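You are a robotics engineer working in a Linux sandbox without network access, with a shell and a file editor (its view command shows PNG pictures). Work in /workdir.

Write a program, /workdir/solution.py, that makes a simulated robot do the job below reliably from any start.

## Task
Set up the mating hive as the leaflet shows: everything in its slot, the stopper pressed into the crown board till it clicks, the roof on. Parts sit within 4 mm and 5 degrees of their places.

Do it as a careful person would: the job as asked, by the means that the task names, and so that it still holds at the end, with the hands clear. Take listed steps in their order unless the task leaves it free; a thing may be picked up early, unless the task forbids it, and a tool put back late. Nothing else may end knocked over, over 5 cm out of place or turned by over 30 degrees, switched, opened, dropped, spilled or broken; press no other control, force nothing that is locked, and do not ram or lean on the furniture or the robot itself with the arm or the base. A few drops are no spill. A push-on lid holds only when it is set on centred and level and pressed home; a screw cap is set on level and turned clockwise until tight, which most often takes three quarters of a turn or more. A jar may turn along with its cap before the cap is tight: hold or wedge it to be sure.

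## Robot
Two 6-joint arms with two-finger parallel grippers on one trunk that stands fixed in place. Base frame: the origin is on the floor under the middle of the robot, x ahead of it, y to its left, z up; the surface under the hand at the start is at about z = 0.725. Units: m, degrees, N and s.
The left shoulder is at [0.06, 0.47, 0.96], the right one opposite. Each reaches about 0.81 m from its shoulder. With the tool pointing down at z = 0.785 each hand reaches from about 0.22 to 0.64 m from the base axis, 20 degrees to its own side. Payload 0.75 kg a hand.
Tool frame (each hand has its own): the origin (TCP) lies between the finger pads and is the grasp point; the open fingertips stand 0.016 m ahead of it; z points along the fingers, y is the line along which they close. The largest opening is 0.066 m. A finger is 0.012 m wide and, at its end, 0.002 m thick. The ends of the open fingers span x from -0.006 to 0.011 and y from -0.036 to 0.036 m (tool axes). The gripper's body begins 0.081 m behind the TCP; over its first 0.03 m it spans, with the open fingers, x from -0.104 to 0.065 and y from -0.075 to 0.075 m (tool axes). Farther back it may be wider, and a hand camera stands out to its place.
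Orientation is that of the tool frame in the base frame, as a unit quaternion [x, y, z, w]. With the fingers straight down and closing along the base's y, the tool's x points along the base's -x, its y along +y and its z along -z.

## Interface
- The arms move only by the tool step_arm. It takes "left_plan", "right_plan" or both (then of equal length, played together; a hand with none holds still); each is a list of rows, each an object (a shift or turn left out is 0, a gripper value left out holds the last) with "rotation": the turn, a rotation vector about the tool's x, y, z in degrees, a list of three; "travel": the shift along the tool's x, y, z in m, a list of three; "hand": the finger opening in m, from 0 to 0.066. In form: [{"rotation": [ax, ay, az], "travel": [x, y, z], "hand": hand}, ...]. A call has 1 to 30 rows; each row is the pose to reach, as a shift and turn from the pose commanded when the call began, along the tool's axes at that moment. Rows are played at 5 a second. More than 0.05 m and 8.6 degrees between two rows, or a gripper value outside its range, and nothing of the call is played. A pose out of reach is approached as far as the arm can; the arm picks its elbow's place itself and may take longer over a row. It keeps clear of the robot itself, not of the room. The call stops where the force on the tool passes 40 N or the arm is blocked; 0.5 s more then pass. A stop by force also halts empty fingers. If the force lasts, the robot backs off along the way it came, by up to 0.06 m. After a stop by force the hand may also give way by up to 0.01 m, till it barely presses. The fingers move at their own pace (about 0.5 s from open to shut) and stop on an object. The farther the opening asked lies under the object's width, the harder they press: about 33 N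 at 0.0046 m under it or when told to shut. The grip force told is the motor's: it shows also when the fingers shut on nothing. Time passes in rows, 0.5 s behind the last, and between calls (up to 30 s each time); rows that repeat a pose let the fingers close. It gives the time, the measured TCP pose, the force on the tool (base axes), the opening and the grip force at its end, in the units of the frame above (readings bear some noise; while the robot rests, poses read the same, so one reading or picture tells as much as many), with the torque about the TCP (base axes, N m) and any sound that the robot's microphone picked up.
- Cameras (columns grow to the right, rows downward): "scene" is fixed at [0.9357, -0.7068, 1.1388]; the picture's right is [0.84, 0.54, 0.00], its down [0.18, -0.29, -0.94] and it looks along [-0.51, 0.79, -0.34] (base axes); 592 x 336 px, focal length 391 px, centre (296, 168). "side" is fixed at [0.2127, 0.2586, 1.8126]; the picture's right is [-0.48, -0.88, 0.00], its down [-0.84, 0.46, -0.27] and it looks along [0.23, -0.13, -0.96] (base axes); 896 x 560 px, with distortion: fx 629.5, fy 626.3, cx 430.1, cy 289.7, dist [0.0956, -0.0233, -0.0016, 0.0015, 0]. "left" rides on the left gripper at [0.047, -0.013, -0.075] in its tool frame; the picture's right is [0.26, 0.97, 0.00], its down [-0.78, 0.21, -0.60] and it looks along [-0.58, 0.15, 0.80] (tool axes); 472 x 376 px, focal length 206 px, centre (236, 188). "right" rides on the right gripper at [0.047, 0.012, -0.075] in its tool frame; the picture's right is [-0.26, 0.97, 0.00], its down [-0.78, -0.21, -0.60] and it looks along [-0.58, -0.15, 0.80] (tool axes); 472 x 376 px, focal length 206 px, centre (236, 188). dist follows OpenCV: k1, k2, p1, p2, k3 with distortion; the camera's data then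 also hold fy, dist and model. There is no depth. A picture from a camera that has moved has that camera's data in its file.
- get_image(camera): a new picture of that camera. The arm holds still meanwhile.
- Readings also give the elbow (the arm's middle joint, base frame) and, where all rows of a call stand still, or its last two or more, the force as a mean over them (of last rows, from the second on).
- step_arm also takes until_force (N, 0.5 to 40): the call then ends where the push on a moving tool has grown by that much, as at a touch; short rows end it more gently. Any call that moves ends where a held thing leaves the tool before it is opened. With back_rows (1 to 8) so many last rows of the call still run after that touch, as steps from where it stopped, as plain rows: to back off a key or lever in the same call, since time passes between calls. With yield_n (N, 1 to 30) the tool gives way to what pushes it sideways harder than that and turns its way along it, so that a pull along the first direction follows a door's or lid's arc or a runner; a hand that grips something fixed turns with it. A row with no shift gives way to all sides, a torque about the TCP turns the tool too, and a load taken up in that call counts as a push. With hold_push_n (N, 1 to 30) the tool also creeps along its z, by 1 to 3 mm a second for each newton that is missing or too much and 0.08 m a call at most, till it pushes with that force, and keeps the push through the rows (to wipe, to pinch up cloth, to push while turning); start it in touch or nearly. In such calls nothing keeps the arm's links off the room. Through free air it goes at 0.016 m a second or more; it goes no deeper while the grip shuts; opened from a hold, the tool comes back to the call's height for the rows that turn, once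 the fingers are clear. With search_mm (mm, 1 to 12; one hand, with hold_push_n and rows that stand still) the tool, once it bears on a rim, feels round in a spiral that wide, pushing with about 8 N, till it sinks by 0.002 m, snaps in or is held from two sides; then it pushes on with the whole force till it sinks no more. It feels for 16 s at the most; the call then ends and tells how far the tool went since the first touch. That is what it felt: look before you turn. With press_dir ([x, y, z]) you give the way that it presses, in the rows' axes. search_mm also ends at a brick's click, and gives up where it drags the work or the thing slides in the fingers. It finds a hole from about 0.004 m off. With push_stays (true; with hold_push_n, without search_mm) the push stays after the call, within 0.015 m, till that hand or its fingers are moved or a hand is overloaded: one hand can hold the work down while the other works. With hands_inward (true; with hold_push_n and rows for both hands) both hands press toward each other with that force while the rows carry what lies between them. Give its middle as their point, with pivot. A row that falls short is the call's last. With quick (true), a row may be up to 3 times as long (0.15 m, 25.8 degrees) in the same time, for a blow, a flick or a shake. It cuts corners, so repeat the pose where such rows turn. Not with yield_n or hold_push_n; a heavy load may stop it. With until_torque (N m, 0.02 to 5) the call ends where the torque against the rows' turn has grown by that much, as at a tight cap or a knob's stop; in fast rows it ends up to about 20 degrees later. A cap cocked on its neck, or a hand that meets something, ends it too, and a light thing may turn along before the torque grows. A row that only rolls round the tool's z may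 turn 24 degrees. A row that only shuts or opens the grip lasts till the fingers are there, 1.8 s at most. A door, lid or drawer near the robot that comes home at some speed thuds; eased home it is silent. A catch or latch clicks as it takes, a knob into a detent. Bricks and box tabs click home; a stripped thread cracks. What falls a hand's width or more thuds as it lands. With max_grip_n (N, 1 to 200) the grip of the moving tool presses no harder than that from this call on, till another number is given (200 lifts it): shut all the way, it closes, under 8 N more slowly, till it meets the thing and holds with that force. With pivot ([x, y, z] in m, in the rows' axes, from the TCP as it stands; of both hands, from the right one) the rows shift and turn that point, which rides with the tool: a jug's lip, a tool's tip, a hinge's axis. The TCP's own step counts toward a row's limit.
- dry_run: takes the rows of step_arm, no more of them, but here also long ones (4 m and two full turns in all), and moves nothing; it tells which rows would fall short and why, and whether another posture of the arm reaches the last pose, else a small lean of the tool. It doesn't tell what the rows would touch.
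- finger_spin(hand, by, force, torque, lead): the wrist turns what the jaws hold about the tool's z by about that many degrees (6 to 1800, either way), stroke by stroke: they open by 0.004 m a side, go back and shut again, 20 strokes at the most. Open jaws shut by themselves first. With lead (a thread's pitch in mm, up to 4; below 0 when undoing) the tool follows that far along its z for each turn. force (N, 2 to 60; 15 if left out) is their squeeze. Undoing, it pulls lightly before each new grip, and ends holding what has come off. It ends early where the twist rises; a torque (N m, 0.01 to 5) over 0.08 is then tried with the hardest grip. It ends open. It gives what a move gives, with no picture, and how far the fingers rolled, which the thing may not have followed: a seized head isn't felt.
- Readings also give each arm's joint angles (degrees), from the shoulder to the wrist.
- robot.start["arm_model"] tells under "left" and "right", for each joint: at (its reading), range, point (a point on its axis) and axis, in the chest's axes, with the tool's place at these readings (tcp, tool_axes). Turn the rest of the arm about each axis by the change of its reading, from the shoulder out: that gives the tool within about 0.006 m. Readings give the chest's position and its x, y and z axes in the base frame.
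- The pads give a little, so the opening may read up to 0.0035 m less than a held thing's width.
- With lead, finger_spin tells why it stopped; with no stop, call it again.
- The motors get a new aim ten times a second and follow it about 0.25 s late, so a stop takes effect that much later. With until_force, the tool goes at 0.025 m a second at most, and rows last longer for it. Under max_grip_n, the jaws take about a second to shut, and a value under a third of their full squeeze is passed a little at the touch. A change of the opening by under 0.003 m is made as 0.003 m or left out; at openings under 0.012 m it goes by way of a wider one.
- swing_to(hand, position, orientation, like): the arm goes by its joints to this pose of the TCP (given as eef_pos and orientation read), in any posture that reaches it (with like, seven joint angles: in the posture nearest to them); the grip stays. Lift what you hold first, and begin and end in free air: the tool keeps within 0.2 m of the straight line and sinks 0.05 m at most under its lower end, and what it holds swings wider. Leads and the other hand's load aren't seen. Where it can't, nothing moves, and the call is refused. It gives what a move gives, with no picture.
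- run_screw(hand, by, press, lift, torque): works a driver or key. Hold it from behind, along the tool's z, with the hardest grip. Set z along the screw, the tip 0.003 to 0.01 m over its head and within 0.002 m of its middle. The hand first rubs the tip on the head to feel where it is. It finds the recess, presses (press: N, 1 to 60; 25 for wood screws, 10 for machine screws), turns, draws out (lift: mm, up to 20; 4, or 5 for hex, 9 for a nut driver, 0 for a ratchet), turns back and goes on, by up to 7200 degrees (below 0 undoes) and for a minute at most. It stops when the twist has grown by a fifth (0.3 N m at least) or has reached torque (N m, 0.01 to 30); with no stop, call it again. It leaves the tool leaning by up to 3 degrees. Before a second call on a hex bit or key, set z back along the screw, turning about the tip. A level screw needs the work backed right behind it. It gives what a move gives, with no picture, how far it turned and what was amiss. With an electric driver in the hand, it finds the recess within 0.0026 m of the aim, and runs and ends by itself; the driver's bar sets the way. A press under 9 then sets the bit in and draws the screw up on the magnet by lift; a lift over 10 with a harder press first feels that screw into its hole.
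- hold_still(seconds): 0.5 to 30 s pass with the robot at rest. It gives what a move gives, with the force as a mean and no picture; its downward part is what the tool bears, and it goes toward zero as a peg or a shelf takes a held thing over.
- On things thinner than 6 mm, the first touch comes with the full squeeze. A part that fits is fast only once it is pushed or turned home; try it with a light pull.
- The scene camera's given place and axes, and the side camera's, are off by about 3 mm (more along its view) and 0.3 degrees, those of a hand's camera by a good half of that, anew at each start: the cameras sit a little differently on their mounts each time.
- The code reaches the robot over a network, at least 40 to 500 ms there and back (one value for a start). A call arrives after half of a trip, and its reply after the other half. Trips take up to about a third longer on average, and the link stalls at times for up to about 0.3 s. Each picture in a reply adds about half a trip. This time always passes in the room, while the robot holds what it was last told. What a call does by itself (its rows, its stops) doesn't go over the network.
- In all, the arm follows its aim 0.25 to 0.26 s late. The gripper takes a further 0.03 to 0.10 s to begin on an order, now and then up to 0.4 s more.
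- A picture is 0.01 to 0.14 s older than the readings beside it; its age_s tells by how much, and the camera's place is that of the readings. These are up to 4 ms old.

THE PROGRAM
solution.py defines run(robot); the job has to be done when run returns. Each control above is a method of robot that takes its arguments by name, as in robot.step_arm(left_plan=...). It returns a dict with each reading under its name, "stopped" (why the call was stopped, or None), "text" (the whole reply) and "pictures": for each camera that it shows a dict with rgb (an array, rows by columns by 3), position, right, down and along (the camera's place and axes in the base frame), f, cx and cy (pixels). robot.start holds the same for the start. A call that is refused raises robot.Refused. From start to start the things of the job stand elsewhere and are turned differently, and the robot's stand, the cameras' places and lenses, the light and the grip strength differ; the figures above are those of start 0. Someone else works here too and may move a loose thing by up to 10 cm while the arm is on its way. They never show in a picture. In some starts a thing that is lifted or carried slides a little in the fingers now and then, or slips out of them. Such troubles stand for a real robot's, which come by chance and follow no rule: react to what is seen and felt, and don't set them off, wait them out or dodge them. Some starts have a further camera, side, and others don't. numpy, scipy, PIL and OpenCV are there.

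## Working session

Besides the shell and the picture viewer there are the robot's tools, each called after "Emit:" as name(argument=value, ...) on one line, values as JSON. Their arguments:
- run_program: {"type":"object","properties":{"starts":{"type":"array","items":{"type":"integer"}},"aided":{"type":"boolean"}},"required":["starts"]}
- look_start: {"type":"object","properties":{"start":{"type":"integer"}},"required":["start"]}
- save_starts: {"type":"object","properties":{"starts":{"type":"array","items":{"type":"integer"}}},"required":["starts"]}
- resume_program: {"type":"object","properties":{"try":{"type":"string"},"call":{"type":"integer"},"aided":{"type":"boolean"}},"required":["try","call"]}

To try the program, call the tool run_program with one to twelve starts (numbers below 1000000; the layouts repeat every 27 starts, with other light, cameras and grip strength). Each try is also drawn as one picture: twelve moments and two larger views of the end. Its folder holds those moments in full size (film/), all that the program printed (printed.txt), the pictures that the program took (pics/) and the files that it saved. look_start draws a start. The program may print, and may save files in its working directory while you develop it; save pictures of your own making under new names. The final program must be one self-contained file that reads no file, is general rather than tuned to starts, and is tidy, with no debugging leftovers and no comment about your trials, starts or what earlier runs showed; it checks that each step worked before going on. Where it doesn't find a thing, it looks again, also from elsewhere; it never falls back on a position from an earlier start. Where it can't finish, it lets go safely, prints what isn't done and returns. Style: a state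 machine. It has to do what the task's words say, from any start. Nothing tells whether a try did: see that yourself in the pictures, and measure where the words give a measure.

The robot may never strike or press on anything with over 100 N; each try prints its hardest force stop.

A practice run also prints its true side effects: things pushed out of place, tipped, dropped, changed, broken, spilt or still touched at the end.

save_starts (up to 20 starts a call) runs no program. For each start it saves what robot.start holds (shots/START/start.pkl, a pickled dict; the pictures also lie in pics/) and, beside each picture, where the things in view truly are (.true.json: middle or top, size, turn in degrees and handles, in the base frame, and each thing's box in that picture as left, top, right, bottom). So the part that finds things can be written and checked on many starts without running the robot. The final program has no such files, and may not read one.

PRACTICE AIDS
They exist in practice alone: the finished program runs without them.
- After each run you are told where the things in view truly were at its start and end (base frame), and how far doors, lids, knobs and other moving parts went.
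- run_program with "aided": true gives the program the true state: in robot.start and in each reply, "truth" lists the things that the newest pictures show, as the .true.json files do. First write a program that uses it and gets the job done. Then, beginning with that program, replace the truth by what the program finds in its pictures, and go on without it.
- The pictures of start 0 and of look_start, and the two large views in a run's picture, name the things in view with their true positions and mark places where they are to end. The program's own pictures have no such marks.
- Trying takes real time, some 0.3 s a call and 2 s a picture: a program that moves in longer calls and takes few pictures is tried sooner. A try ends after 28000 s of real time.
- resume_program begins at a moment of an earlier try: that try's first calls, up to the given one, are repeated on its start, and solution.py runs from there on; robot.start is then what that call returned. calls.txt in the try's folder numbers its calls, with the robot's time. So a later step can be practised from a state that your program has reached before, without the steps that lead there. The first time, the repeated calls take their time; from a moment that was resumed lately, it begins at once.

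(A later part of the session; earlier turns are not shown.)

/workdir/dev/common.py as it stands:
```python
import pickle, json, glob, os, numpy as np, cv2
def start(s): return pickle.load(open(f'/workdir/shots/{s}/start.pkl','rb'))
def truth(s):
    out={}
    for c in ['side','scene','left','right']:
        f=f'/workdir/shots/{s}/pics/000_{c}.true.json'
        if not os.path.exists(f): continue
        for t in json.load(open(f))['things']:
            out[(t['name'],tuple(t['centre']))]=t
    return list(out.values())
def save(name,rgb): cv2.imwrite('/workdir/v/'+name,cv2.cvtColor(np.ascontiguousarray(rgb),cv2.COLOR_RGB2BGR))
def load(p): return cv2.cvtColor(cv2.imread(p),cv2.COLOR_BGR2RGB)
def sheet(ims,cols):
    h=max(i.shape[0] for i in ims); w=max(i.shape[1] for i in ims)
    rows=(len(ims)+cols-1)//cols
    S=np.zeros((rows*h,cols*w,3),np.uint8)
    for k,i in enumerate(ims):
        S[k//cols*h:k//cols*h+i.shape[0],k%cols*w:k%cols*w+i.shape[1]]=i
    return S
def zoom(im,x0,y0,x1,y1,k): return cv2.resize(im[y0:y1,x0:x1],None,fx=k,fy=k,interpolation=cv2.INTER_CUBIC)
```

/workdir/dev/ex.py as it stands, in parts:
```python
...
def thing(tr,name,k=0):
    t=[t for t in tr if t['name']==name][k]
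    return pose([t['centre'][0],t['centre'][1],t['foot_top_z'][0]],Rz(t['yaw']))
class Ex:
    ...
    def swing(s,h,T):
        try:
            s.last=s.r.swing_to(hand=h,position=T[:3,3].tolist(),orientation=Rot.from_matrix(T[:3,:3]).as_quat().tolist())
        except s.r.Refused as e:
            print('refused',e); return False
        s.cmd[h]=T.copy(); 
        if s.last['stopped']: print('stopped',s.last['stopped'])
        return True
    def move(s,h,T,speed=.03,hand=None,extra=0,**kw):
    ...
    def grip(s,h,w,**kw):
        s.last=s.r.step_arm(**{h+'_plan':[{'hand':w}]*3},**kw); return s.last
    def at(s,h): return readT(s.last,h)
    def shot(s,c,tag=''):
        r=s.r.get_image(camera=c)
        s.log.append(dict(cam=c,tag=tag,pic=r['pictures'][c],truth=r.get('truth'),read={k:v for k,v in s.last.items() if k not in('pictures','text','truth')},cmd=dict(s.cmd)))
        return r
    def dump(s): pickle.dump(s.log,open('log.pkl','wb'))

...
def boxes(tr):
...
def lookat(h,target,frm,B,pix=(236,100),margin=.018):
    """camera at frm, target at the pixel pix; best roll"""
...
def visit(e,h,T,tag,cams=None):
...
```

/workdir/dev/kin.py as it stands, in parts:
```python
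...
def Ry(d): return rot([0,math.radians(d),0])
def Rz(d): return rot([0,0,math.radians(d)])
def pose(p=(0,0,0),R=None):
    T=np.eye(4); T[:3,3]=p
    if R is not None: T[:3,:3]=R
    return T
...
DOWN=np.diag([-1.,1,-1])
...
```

Emit:
run_program(starts=[20], aided=true)

```text
start 20: the program ran to its end; ended at 264 s after 247 calls; force stops 0; side effects: none; picture: runs/005_start20/film.png
truly, at the start (base frame, m): mating hive middle [0.401, 0.111, 0.784], turned -88.0 degrees; fondant feeder middle [0.28, -0.083, 0.773], turned 108.0 degrees; comb frame middle [0.481, -0.134, 0.781], turned -92.0 degrees; comb frame middle [0.479, -0.178, 0.781], turned -92.0 degrees; comb frame middle [0.478, -0.222, 0.781], turned -92.0 degrees; comb frame middle [0.476, -0.266, 0.781], turned -92.0 degrees; queen excluder middle [0.474, -0.306, 0.786], turned -92.0 degrees; entrance slide middle [0.266, -0.303, 0.73], turned 43.0 degrees; crown board middle [0.559, 0.479, 0.736], turned 5.0 degrees; hive roof middle [0.316, 0.405, 0.758], turned -90.0 degrees; stopper middle [0.393, -0.431, 0.736], turned 89.0 degrees; slide holder middle [0.31, -0.2, 0.741], turned 0.0 degrees; frame holder middle [0.478, -0.218, 0.738], turned -92.0 degrees; leaflet middle [0.73, 0.069, 0.858], turned -77.0 degrees
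truly, at the end (base frame, m): mating hive middle [0.401, 0.111, 0.784], turned -88.0 degrees; fondant feeder middle [0.28, -0.083, 0.773], turned 108.0 degrees; comb frame middle [0.481, -0.134, 0.781], turned -92.0 degrees; comb frame middle [0.479, -0.178, 0.781], turned -92.0 degrees; comb frame middle [0.478, -0.222, 0.781], turned -92.0 degrees; comb frame middle [0.476, -0.266, 0.781], turned -92.0 degrees; queen excluder middle [0.474, -0.306, 0.786], turned -92.0 degrees; entrance slide middle [0.266, -0.303, 0.73], turned 43.0 degrees; crown board middle [0.559, 0.479, 0.736], turned 5.0 degrees; hive roof middle [0.316, 0.405, 0.758], turned -90.0 degrees; stopper middle [0.393, -0.431, 0.736], turned 89.0 degrees; frame holder middle [0.478, -0.218, 0.738], turned -92.0 degrees; slide holder middle [0.31, -0.2, 0.741], turned 0.0 degrees; leaflet middle [0.73, 0.069, 0.858], turned -77.0 degrees
3.3 -36. ]
no entranceslide_90_45_150
entranceslide_0_40_150 [-0.0015  0.0007  0.0018] [  46.2   34.7  103.1   -5.5   81.4 -159.5]
entranceslide_-90_45_130 [ 0.0013 -0.0014  0.0009] [  17.5   22.4  127.5   33.6   54.3 -140.8]
no entranceslide_180_40_150
no entranceslide_45_30_150
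no entranceslide_135_30_150
no entranceslide_-45_30_150
entranceslide_-135_30_150 [0.0006 0.0019 0.0017] [  -7.    25.8  140.8   63.1   55.9 -128.5]
stopper_0_88_115 [-0.0015  0.001   0.0024] [  4.8  32.7 105.3   1.8  55.9  -1.3]
slideholder_0_88_140 [0.0003 0.0012 0.0021] [ 48.8  34.4  95.4  -1.4  65.2 -26.6]
fondantfeeder_0_88_145 [ 0.0006 -0.0013  0.0024] [54.6 36.9 75.9  7.5 78.9 26.1]
stopper_90_45_115 [-0.0321  0.0051 -0.0558] [  4.1  -0.4 146.6  37.8   2.5 -31.2]
slideholder_90_45_160 [0.0024 0.0003 0.0028] [ 59.   39.3  87.2 -16.5  81.7 143.9]
no fondantfeeder_90_45_180
no stopper_0_40_150
no slideholder_0_40_160
fondantfeeder_0_40_160 [ 0.0031 -0.0012  0.008 ] [ 70.1  59.1  40.4 -19.  114.6 102.1]
stopper_-90_45_100 [-0.0027  0.0002  0.001 ] [  4.8  37.3 101.3   3.3  73.2 167.8]
slideholder_-90_45_160 [ 0.001   0.0026 -0.0005] [  26.4   15.2  132.9   59.5   34.9 -118.8]
fondantfeeder_-90_45_145 [0.0003 0.0015 0.0046] [  54.1   54.1   49.2   13.8  107.9 -132.2]
stopper_180_40_115 [0.0005 0.0039 0.0037] [ -13.6   32.3  114.9   42.1   58.3 -124.7]
no slideholder_180_40_160
fondantfeeder_180_40_145 [ 0.0016 -0.0021  0.002 ] [ 34.9  30.9 103.5  55.1  61.8 -59.6]
queenexcluder_0_88_155 [ 0.0017 -0.0003  0.0017] [18.7 39.1 71.3  4.3 82.8 -5.1]
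frameholder_180_88_180 [-0.003   0.0018  0.0042] [ 45.9  41.7  65.  -15.2  77.4 -95.5]
queenexcluder_0_50_140 [-0.0041 -0.0052  0.0035] [ -7.9  35.6 109.3  64.1  63.   33.5]
frameholder_180_50_180 [ 0.0032 -0.0058  0.0069] [ 49.4  62.7  29.8 -23.  105.8 149.8]
queenexcluder_0_30_140 [ 0.0052 -0.0042  0.0018] [ -8.5  51.5  85.   58.8  86.  -33.9]
no frameholder_180_30_200
queenexcluder_-90_30_170 [0.0002 0.0001 0.0011] [ 32.1   8.2 144.5  44.5 -25.7   1.3]
no frameholder_90_30_200
queenexcluder_-90_60_155 [ 0.003  -0.0017  0.003 ] [ 20.5  13.5 116.3  -0.3  30.9  37.9]
frameholder_90_60_180 [0.0029 0.0018 0.0066] [  32.3   64.1   22.3    8.4  109.  -152.6]
queenexcluder_-45_35_140 [ 0.0012 -0.006   0.0001] [ -7.6  31.2 131.3 104.8  55.1 -50.8]
no frameholder_135_35_200
queenexcluder_90_40_155 [-0.0031 -0.      0.009 ] [ 11.9  59.1  43.1  16.8 114.2 154.3]
frameholder_270_40_180 [-0.0008 -0.0009  0.0004] [ 52.3  21.5 129.9  61.9 -33.4  61.4]
```

```bash
cd /workdir/dev; python3 -c "
from common import *
L=pickle.load(open('../runs/005_start20/log.pkl','rb'))
ims=[]
for i,l in enumerate(L):
  im=l['pic']['rgb'][:260].copy(); cv2.putText(im,'%d %s'%(i,l['tag']),(2,255),0,.5,(255,0,255),1); ims.append(im)
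print(len(ims))
save('a.png',sheet(ims[:24],4));save('b.png',sheet(ims[24:],4))
"
```

```text
45
```

View /workdir/v/a.png

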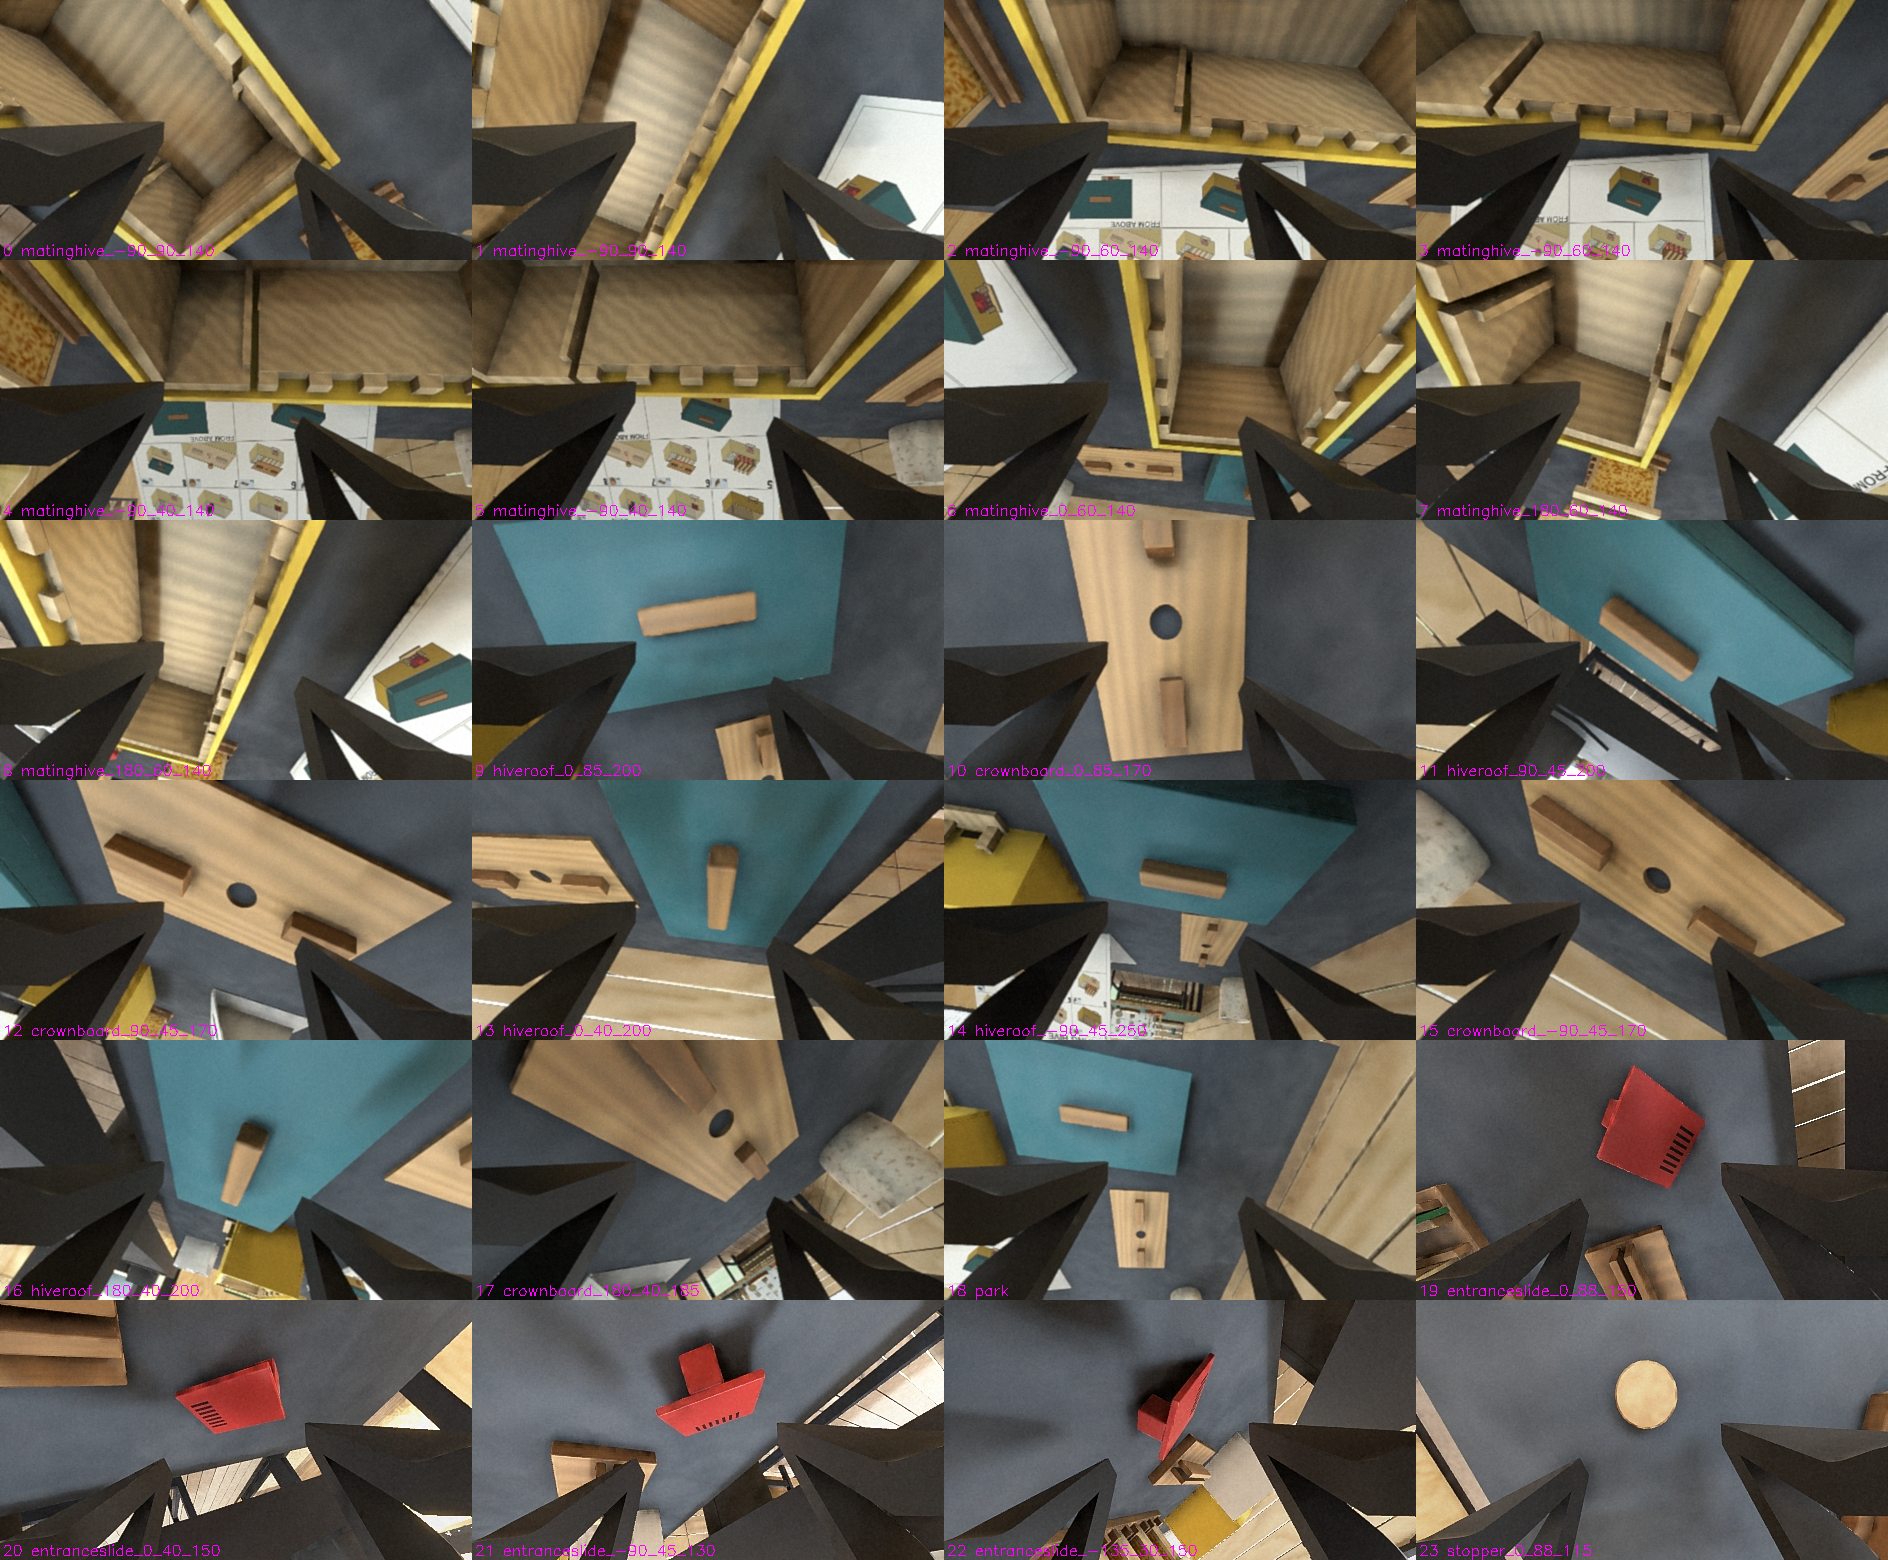

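View /workdir/v/b.png

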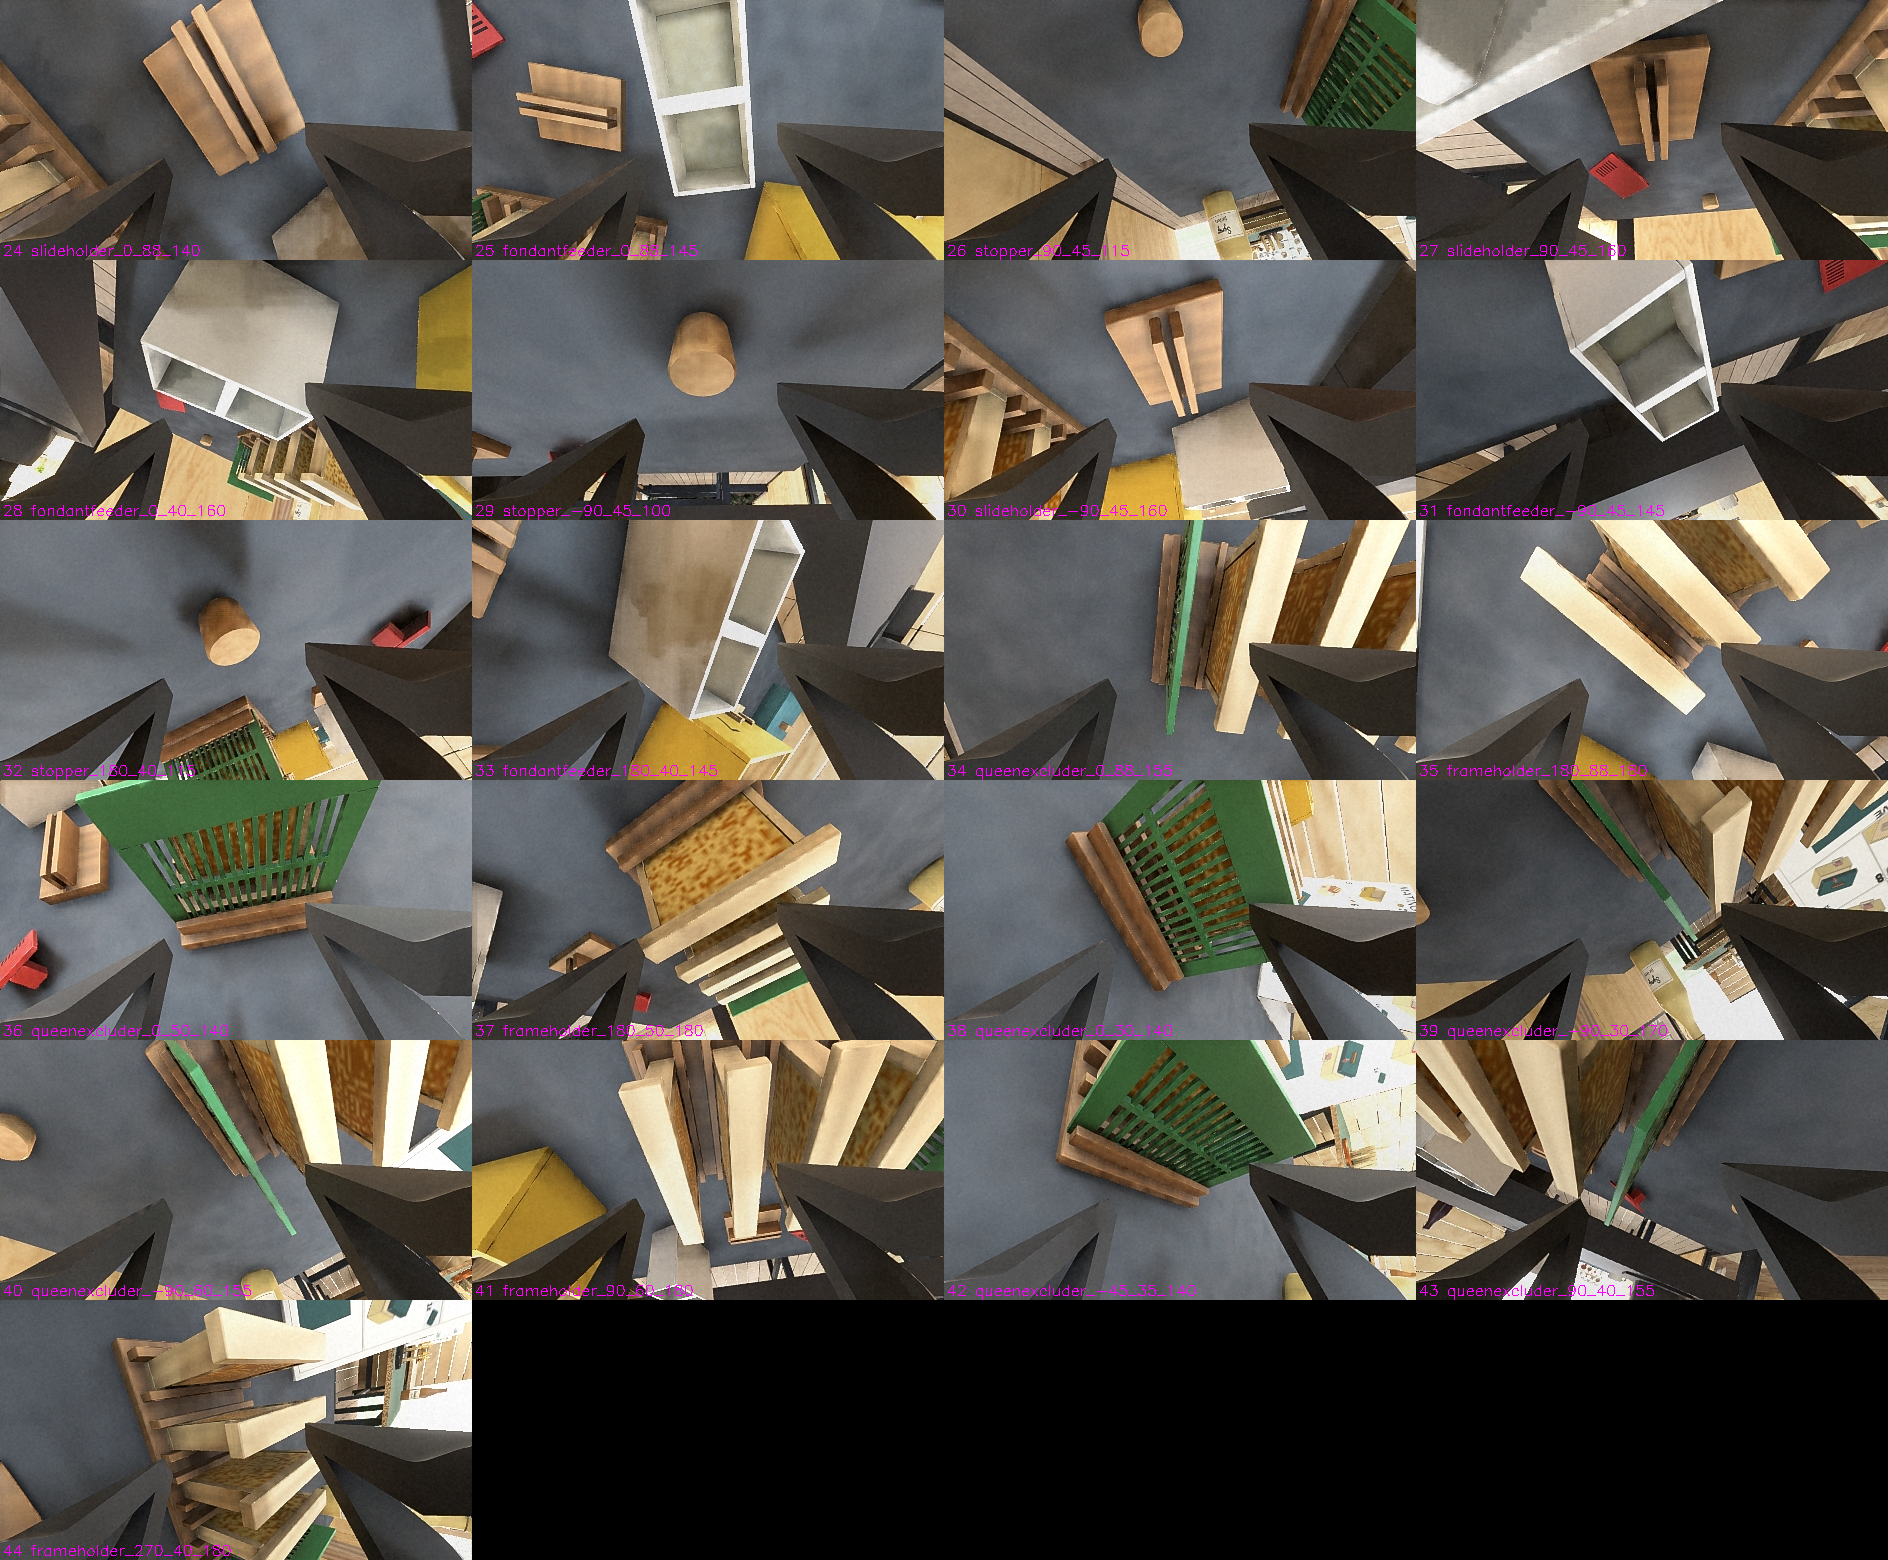

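```bash
cd /workdir/dev; cat > ../solution.py <<'E'
import sys; sys.path.insert(0,'/workdir/dev')
from ex import *
def run(robot):
    e=Ex(robot); tr=robot.start['truth']
    def fresh():
        nonlocal tr
        t=robot.get_image(camera='side')['truth']; names={x['name'] for x in t}
        tr=t+[x for x in tr if x['name'] not in names]
    def view(h,name,tp,az,el,dist,k=0):
        fresh()
        X=thing(tr,name,k); 
        B=boxes(tr)
        t=(X@[*tp,1])[:3]; dv=X[:3,:3]@Rz(az)@Ry(-el)@[1,0,0]
        for d in (dist,dist+.015,dist+.03,dist+.05,dist+.07,dist+.09):
            for pix in ((236,100),(236,50),(236,140),(150,60),(320,60)):
                T=lookat(h,t,t+dv*d,B,pix=pix,margin=.012)
                if T is not None: break
            if T is not None: break
        tag='%s_%d_%d_%d'%(name.replace(' ',''),az,el,d*1000)
        if T is None: print('no',tag); return
        visit(e,h,T,tag)
    e.swing('right',pose([.3,-.6,1.05],DOWN))
    for az,el in ((-90,80),(-90,65),(-90,50),(-90,35),(-130,45),(-50,45),(-150,30),(-30,30),(-165,55),(-15,55),(-165,70),(-15,70)):
        view('left','mating hive',[-.02,-.07,.03],az,el,.10)
    if any(t['name']=='leaflet' for t in tr):
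      for x in (-.15,-.05,.05,.15):
        for z,y in ((.2,.03),(.12,-.03)):
            view('left','leaflet',[x,y,z],-90,35,.13)
    # the gripper itself
    TR=pose([.36,-.08,1.0],DOWN)
    e.swing('left',pose([.3,.4,1.05],DOWN))
    e.swing('right',TR)
    T=lookat('left',TR[:3,3]+[0,0,.04],TR[:3,3]+[0,.2,.06],[(pose([.36,-.08,1.1]),np.array([.12,.08,.12]))])
    e.swing('left',T)
    for yaw in (0,45,90,-90):
        e.move('right',pose(TR[:3,3],Rz(yaw)@DOWN),extra=2,hand=.066); e.shot('left','grip%d'%yaw)
        e.grip('right',.018); e.shot('left','grip%d'%yaw); e.shot('right','w18')
    for w in (.066,.06,.05,.04,.03,.025,.018,.014,.004,0):
        e.grip('right',w); e.shot('right','w%d'%(w*1000))
    e.dump()
E
```

```text
(no output)
```

Emit:
run_program(starts=[25], aided=true)

```text
start 25: the program ran to its end; ended at 160 s after 132 calls; force stops 0; side effects: none; picture: runs/006_start25/film.png
truly, at the start (base frame, m): mating hive middle [0.399, 0.02, 0.784], turned -174.0 degrees; fondant feeder middle [0.25, -0.125, 0.773], turned -103.0 degrees; comb frame middle [0.49, -0.119, 0.781], turned -87.0 degrees; comb frame middle [0.492, -0.163, 0.781], turned -87.0 degrees; comb frame middle [0.495, -0.207, 0.781], turned -87.0 degrees; comb frame middle [0.498, -0.251, 0.781], turned -87.0 degrees; queen excluder middle [0.5, -0.29, 0.786], turned -87.0 degrees; entrance slide middle [0.402, -0.399, 0.73], turned 126.0 degrees; crown board middle [0.468, 0.314, 0.736], turned 92.0 degrees; hive roof middle [0.293, 0.258, 0.758], turned 89.0 degrees; stopper middle [0.284, -0.342, 0.736], turned -33.0 degrees; slide holder middle [0.31, -0.25, 0.741], turned 0.0 degrees; frame holder middle [0.495, -0.202, 0.738], turned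 -87.0 degrees; leaflet middle [0.701, 0.178, 0.858], turned -75.0 degrees
truly, at the end (base frame, m): mating hive middle [0.399, 0.02, 0.784], turned -174.0 degrees; fondant feeder middle [0.25, -0.125, 0.773], turned -103.0 degrees; comb frame middle [0.49, -0.119, 0.781], turned -87.0 degrees; comb frame middle [0.492, -0.163, 0.781], turned -87.0 degrees; comb frame middle [0.495, -0.207, 0.781], turned -87.0 degrees; comb frame middle [0.498, -0.251, 0.781], turned -87.0 degrees; queen excluder middle [0.5, -0.29, 0.786], turned -87.0 degrees; entrance slide middle [0.402, -0.399, 0.73], turned 126.0 degrees; crown board middle [0.468, 0.314, 0.736], turned 92.0 degrees; hive roof middle [0.293, 0.258, 0.758], turned 89.0 degrees; stopper middle [0.284, -0.342, 0.736], turned -33.0 degrees; slide holder middle [0.31, -0.25, 0.741], turned 0.0 degrees; frame holder middle [0.495, -0.202, 0.738], turned -87.0 degrees; leaflet middle [0.701, 0.178, 0.858], turned -75.0 degrees
matinghive_-90_80_130 [-0.0009  0.0028  0.0018] [ 43.5  29.4 104.8 -13.9  23.9 138.7]
matinghive_-90_65_130 [-0.      0.0034  0.0026] [ 32.4  33.4 103.4  41.8  34.2  58.7]
matinghive_-90_50_130 [0.0022 0.0015 0.0027] [31.  40.  90.1 29.7 47.8  8.7]
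matinghive_-90_35_150 [ 0.0028 -0.0023  0.0019] [ 29.2  33.1 104.1  65.3  42.1 -98.4]
matinghive_-130_45_130 [-0.0037 -0.0019  0.0032] [ 26.7  41.   94.7  52.7  61.8 129.9]
matinghive_-50_45_130 [0.0025 0.0029 0.0018] [ 43.6  27.9 111.3 -19.6  16.7  65.3]
no matinghive_-150_30_190
matinghive_-30_30_190 [ 0.0012  0.0016 -0.0005] [ 60.4  20.  136.   49.  -39.    4.8]
matinghive_-165_55_130 [-0.0019  0.0021  0.0042] [ 32.6  46.6  74.7  19.7  64.5 111.8]
matinghive_-15_55_170 [0.001  0.0015 0.002 ] [ 53.2  24.7 103.6 -20.6  46.8 104.2]
matinghive_-165_70_100 [-0.0018  0.0016  0.0037] [ 39.9  40.9  87.    5.3  48.  128.5]
matinghive_-15_70_150 [0.0003 0.0018 0.0031] [46.  33.1 88.9 -3.3 60.6 90.9]
leaflet_-90_35_200 [ 0.0168 -0.0017  0.0129] [ 25.2  20.9  84.9 -47.8  42.8  64.4]
leaflet_-90_35_180 [-0.0029 -0.0016  0.0011] [ 37.7  27.6 111.3 -91.9  42.8 -54.1]
leaflet_-90_35_200 [ 0.0099 -0.0008  0.0047] [ 33.7  33.9  62.  -45.7  54.3  62.7]
leaflet_-90_35_180 [-0.0047 -0.0012  0.002 ] [ 43.9  36.7  93.6 -79.6  47.2 -85.4]
leaflet_-90_35_200 [0.0118 0.0007 0.0066] [ 37.4  49.6  35.5 -32.4  47.6  50.6]
leaflet_-90_35_200 [-0.0047  0.0027  0.0029] [ 48.3  43.   75.8 111.8 -52.1  41.1]
no leaflet_-90_35_220
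leaflet_-90_35_200 [-0.0034  0.0096  0.0071] [ 48.6  62.   32.4 148.2 -60.  -13.8]
```

```bash
cd /workdir/dev; python3 -c "
from common import *
L=pickle.load(open('../runs/006_start25/log.pkl','rb'))
ims=[]
for i,l in enumerate(L):
  im=l['pic']['rgb'].copy(); cv2.putText(im,'%d %s %.4f'%(i,l['tag'],l['read']['right_width']),(2,370),0,.5,(255,0,255),1); ims.append(im)
print(len(ims))
save('a.png',sheet([i[:250] for i in ims[:18]],4));save('b.png',sheet([ims[i] for i in (18,19,21,22,24,25,27,28,30,32,33,34,35,36,38,39)],4))
"
```

```text
40
```

View /workdir/v/a.png

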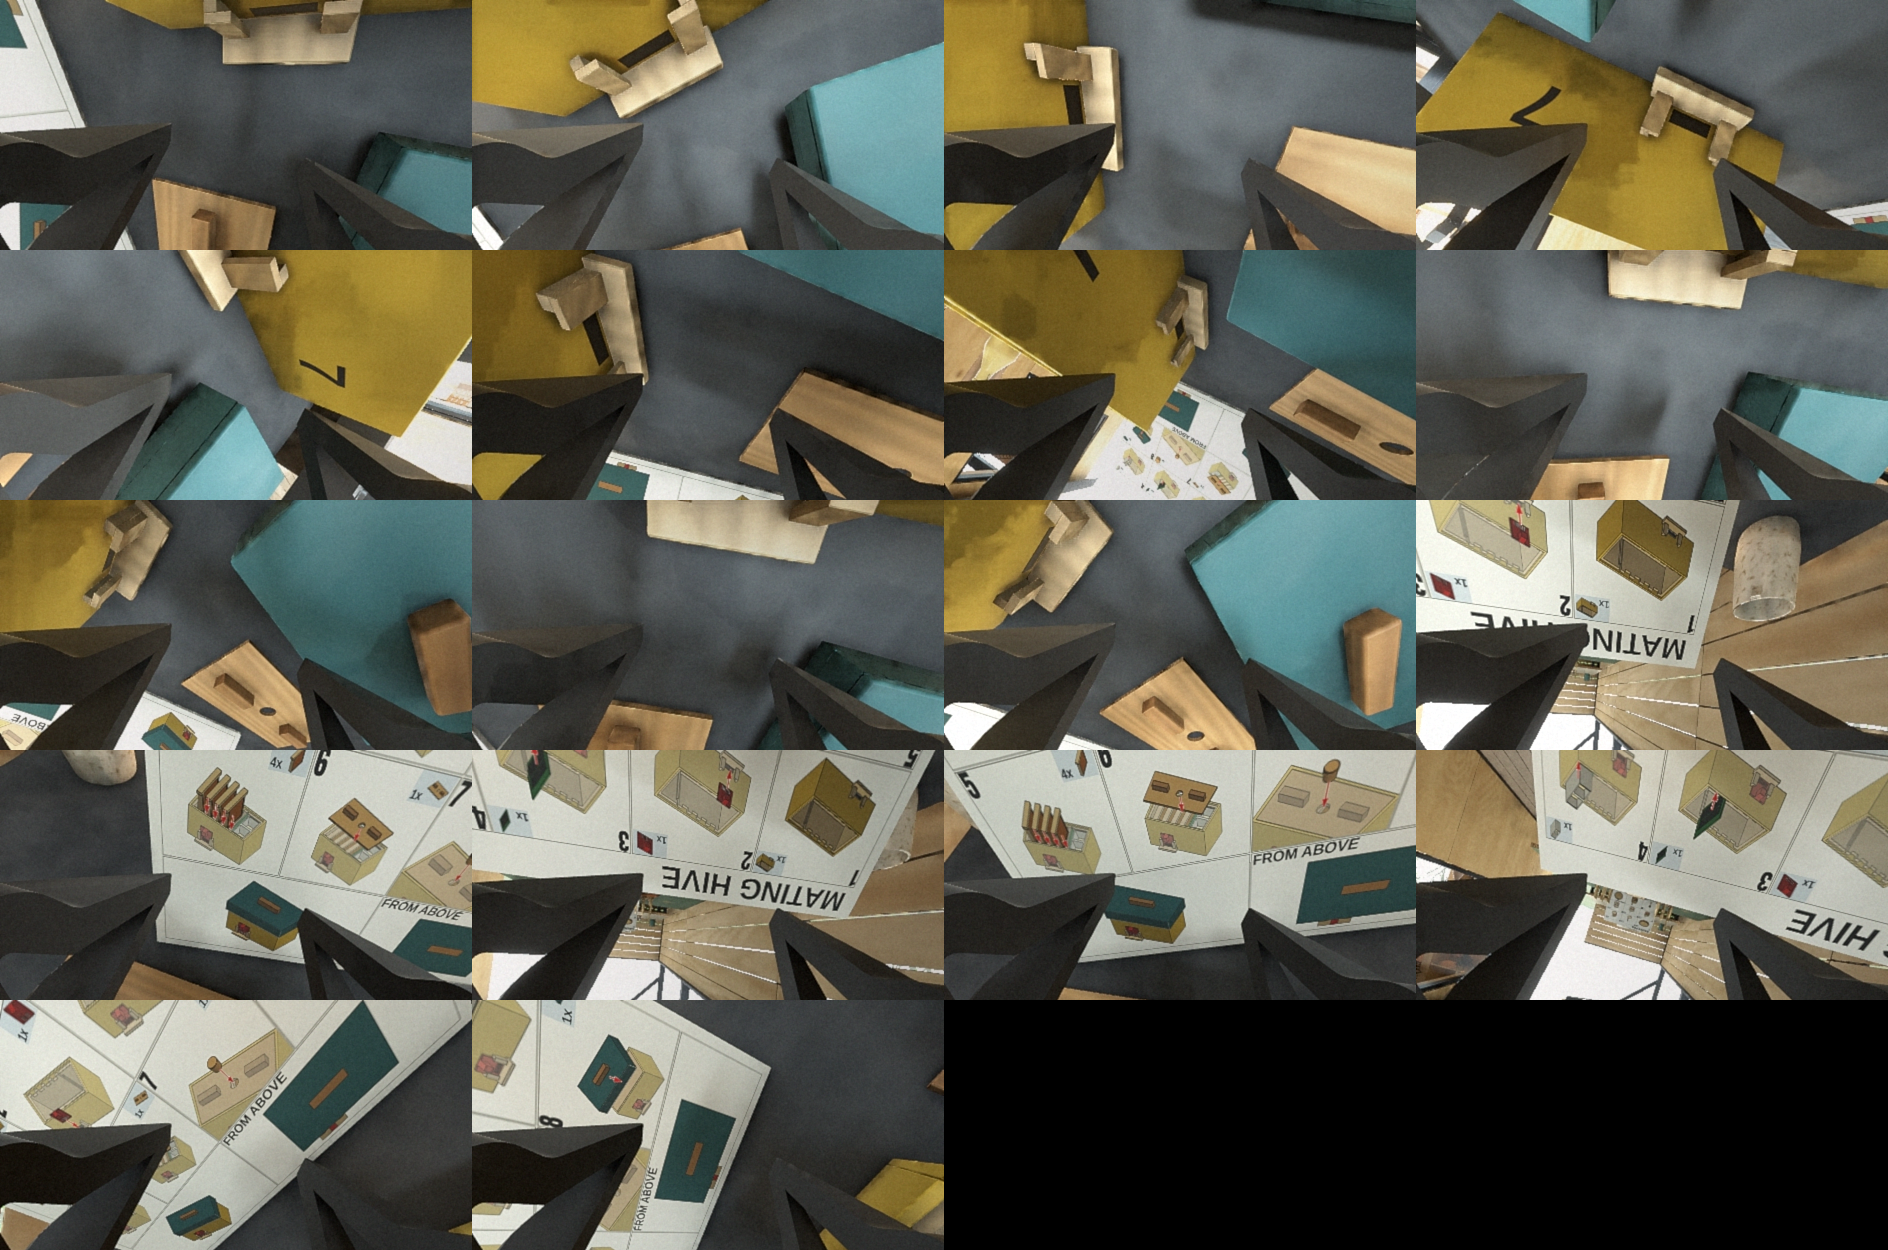

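View /workdir/v/b.png

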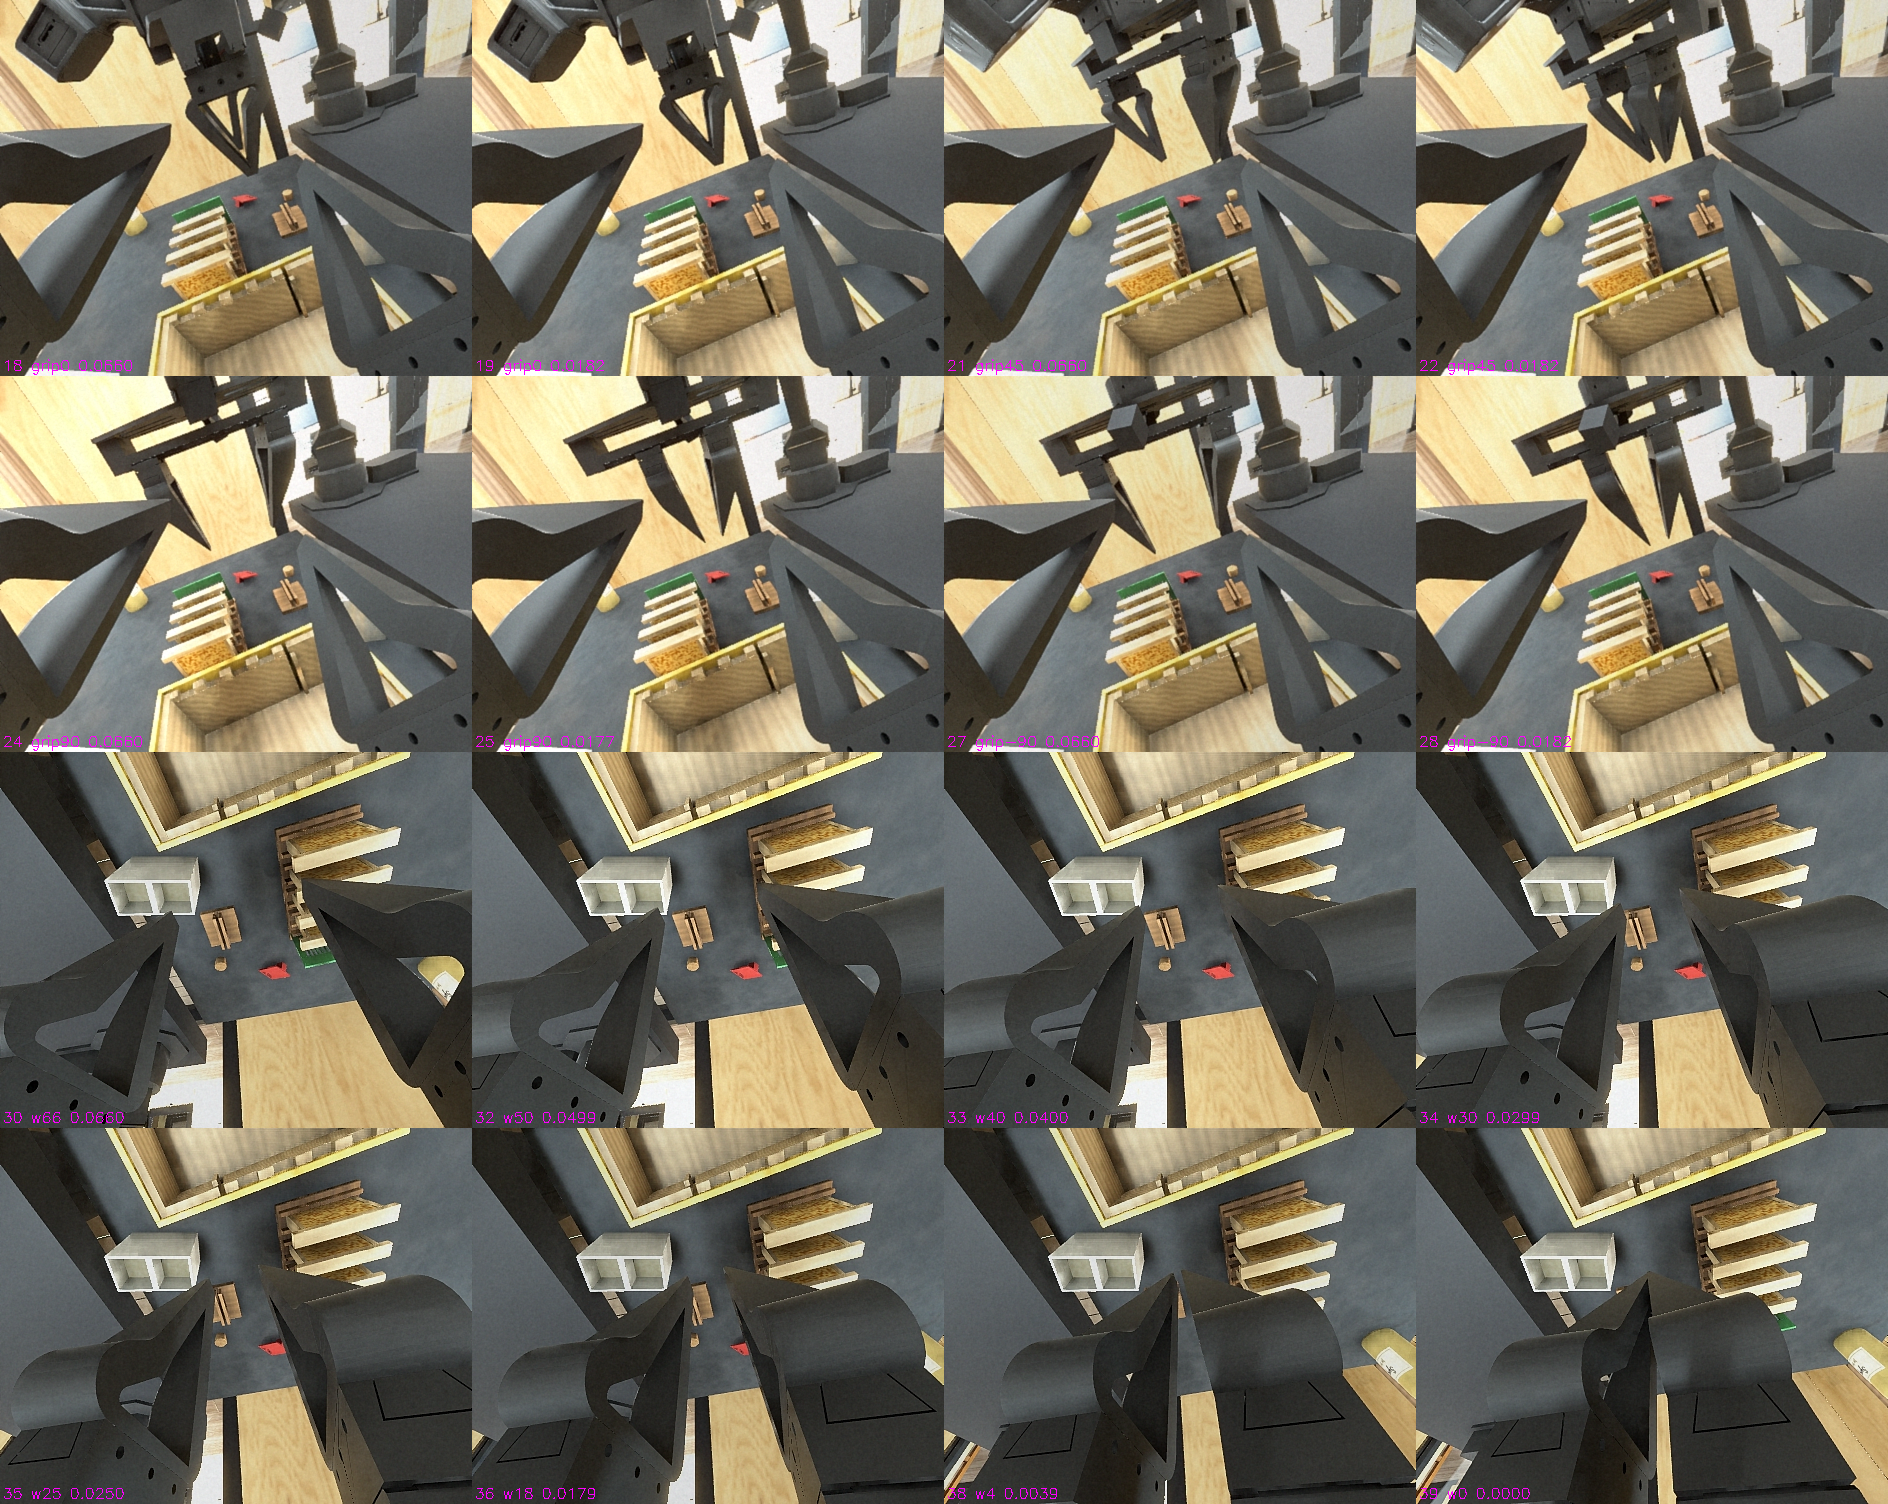

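```bash
cd /workdir/dev; cat > ../solution.py <<'E'
import sys; sys.path.insert(0,'/workdir/dev')
from ex import *
def run(robot):
    e=Ex(robot); tr=robot.start['truth']; h='left'
    def st(tag):
        r=e.shot('scene',tag); e.shot(h,tag)
        t=[t for t in r['truth'] if t['name']=='mating hive'][0]
        print(tag,t['centre'],t['yaw'],t['tilt'],t['foot_top_z'],'w',e.last[h+'_width'],e.last[h+'_grasp_force'],e.last[h+'_ft_force'],e.last[h+'_moment'],(e.at(h)-e.cmd[h])[:3,3].round(4))
    H=thing(tr,'mating hive')
    e.swing('right',pose([.3,-.6,1.05],DOWN))
    G=H@pose([0,.011+.0595,.118-.035],DOWN)
    U=pose([0,0,.1])@G
    e.swing(h,U); st('above')
    e.move(h,G,speed=.02,extra=2); st('down')
    e.grip(h,0); st('grip')
    e.move(h,pose([0,0,.02])@G,speed=.005,extra=2); st('lift2')
    e.move(h,pose([0,0,.06])@G,speed=.005,extra=2); st('lift6')
    e.move(h,pose([0,0,.15])@G,speed=.01,extra=2); st('lift15')
    c=H[:3,3]
    N=pose(c+[.06,.04,0])@pose(R=Rz(45))@pose(-c)@G
    e.move(h,pose([0,0,.15])@N,speed=.01,extra=2); st('turned')
    e.move(h,N,speed=.01,extra=2); st('set')
    e.grip(h,.066); st('open')
    e.move(h,pose([0,0,.15])@N,extra=2); st('up')
    e.dump()
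E
```

```text
(no output)
```

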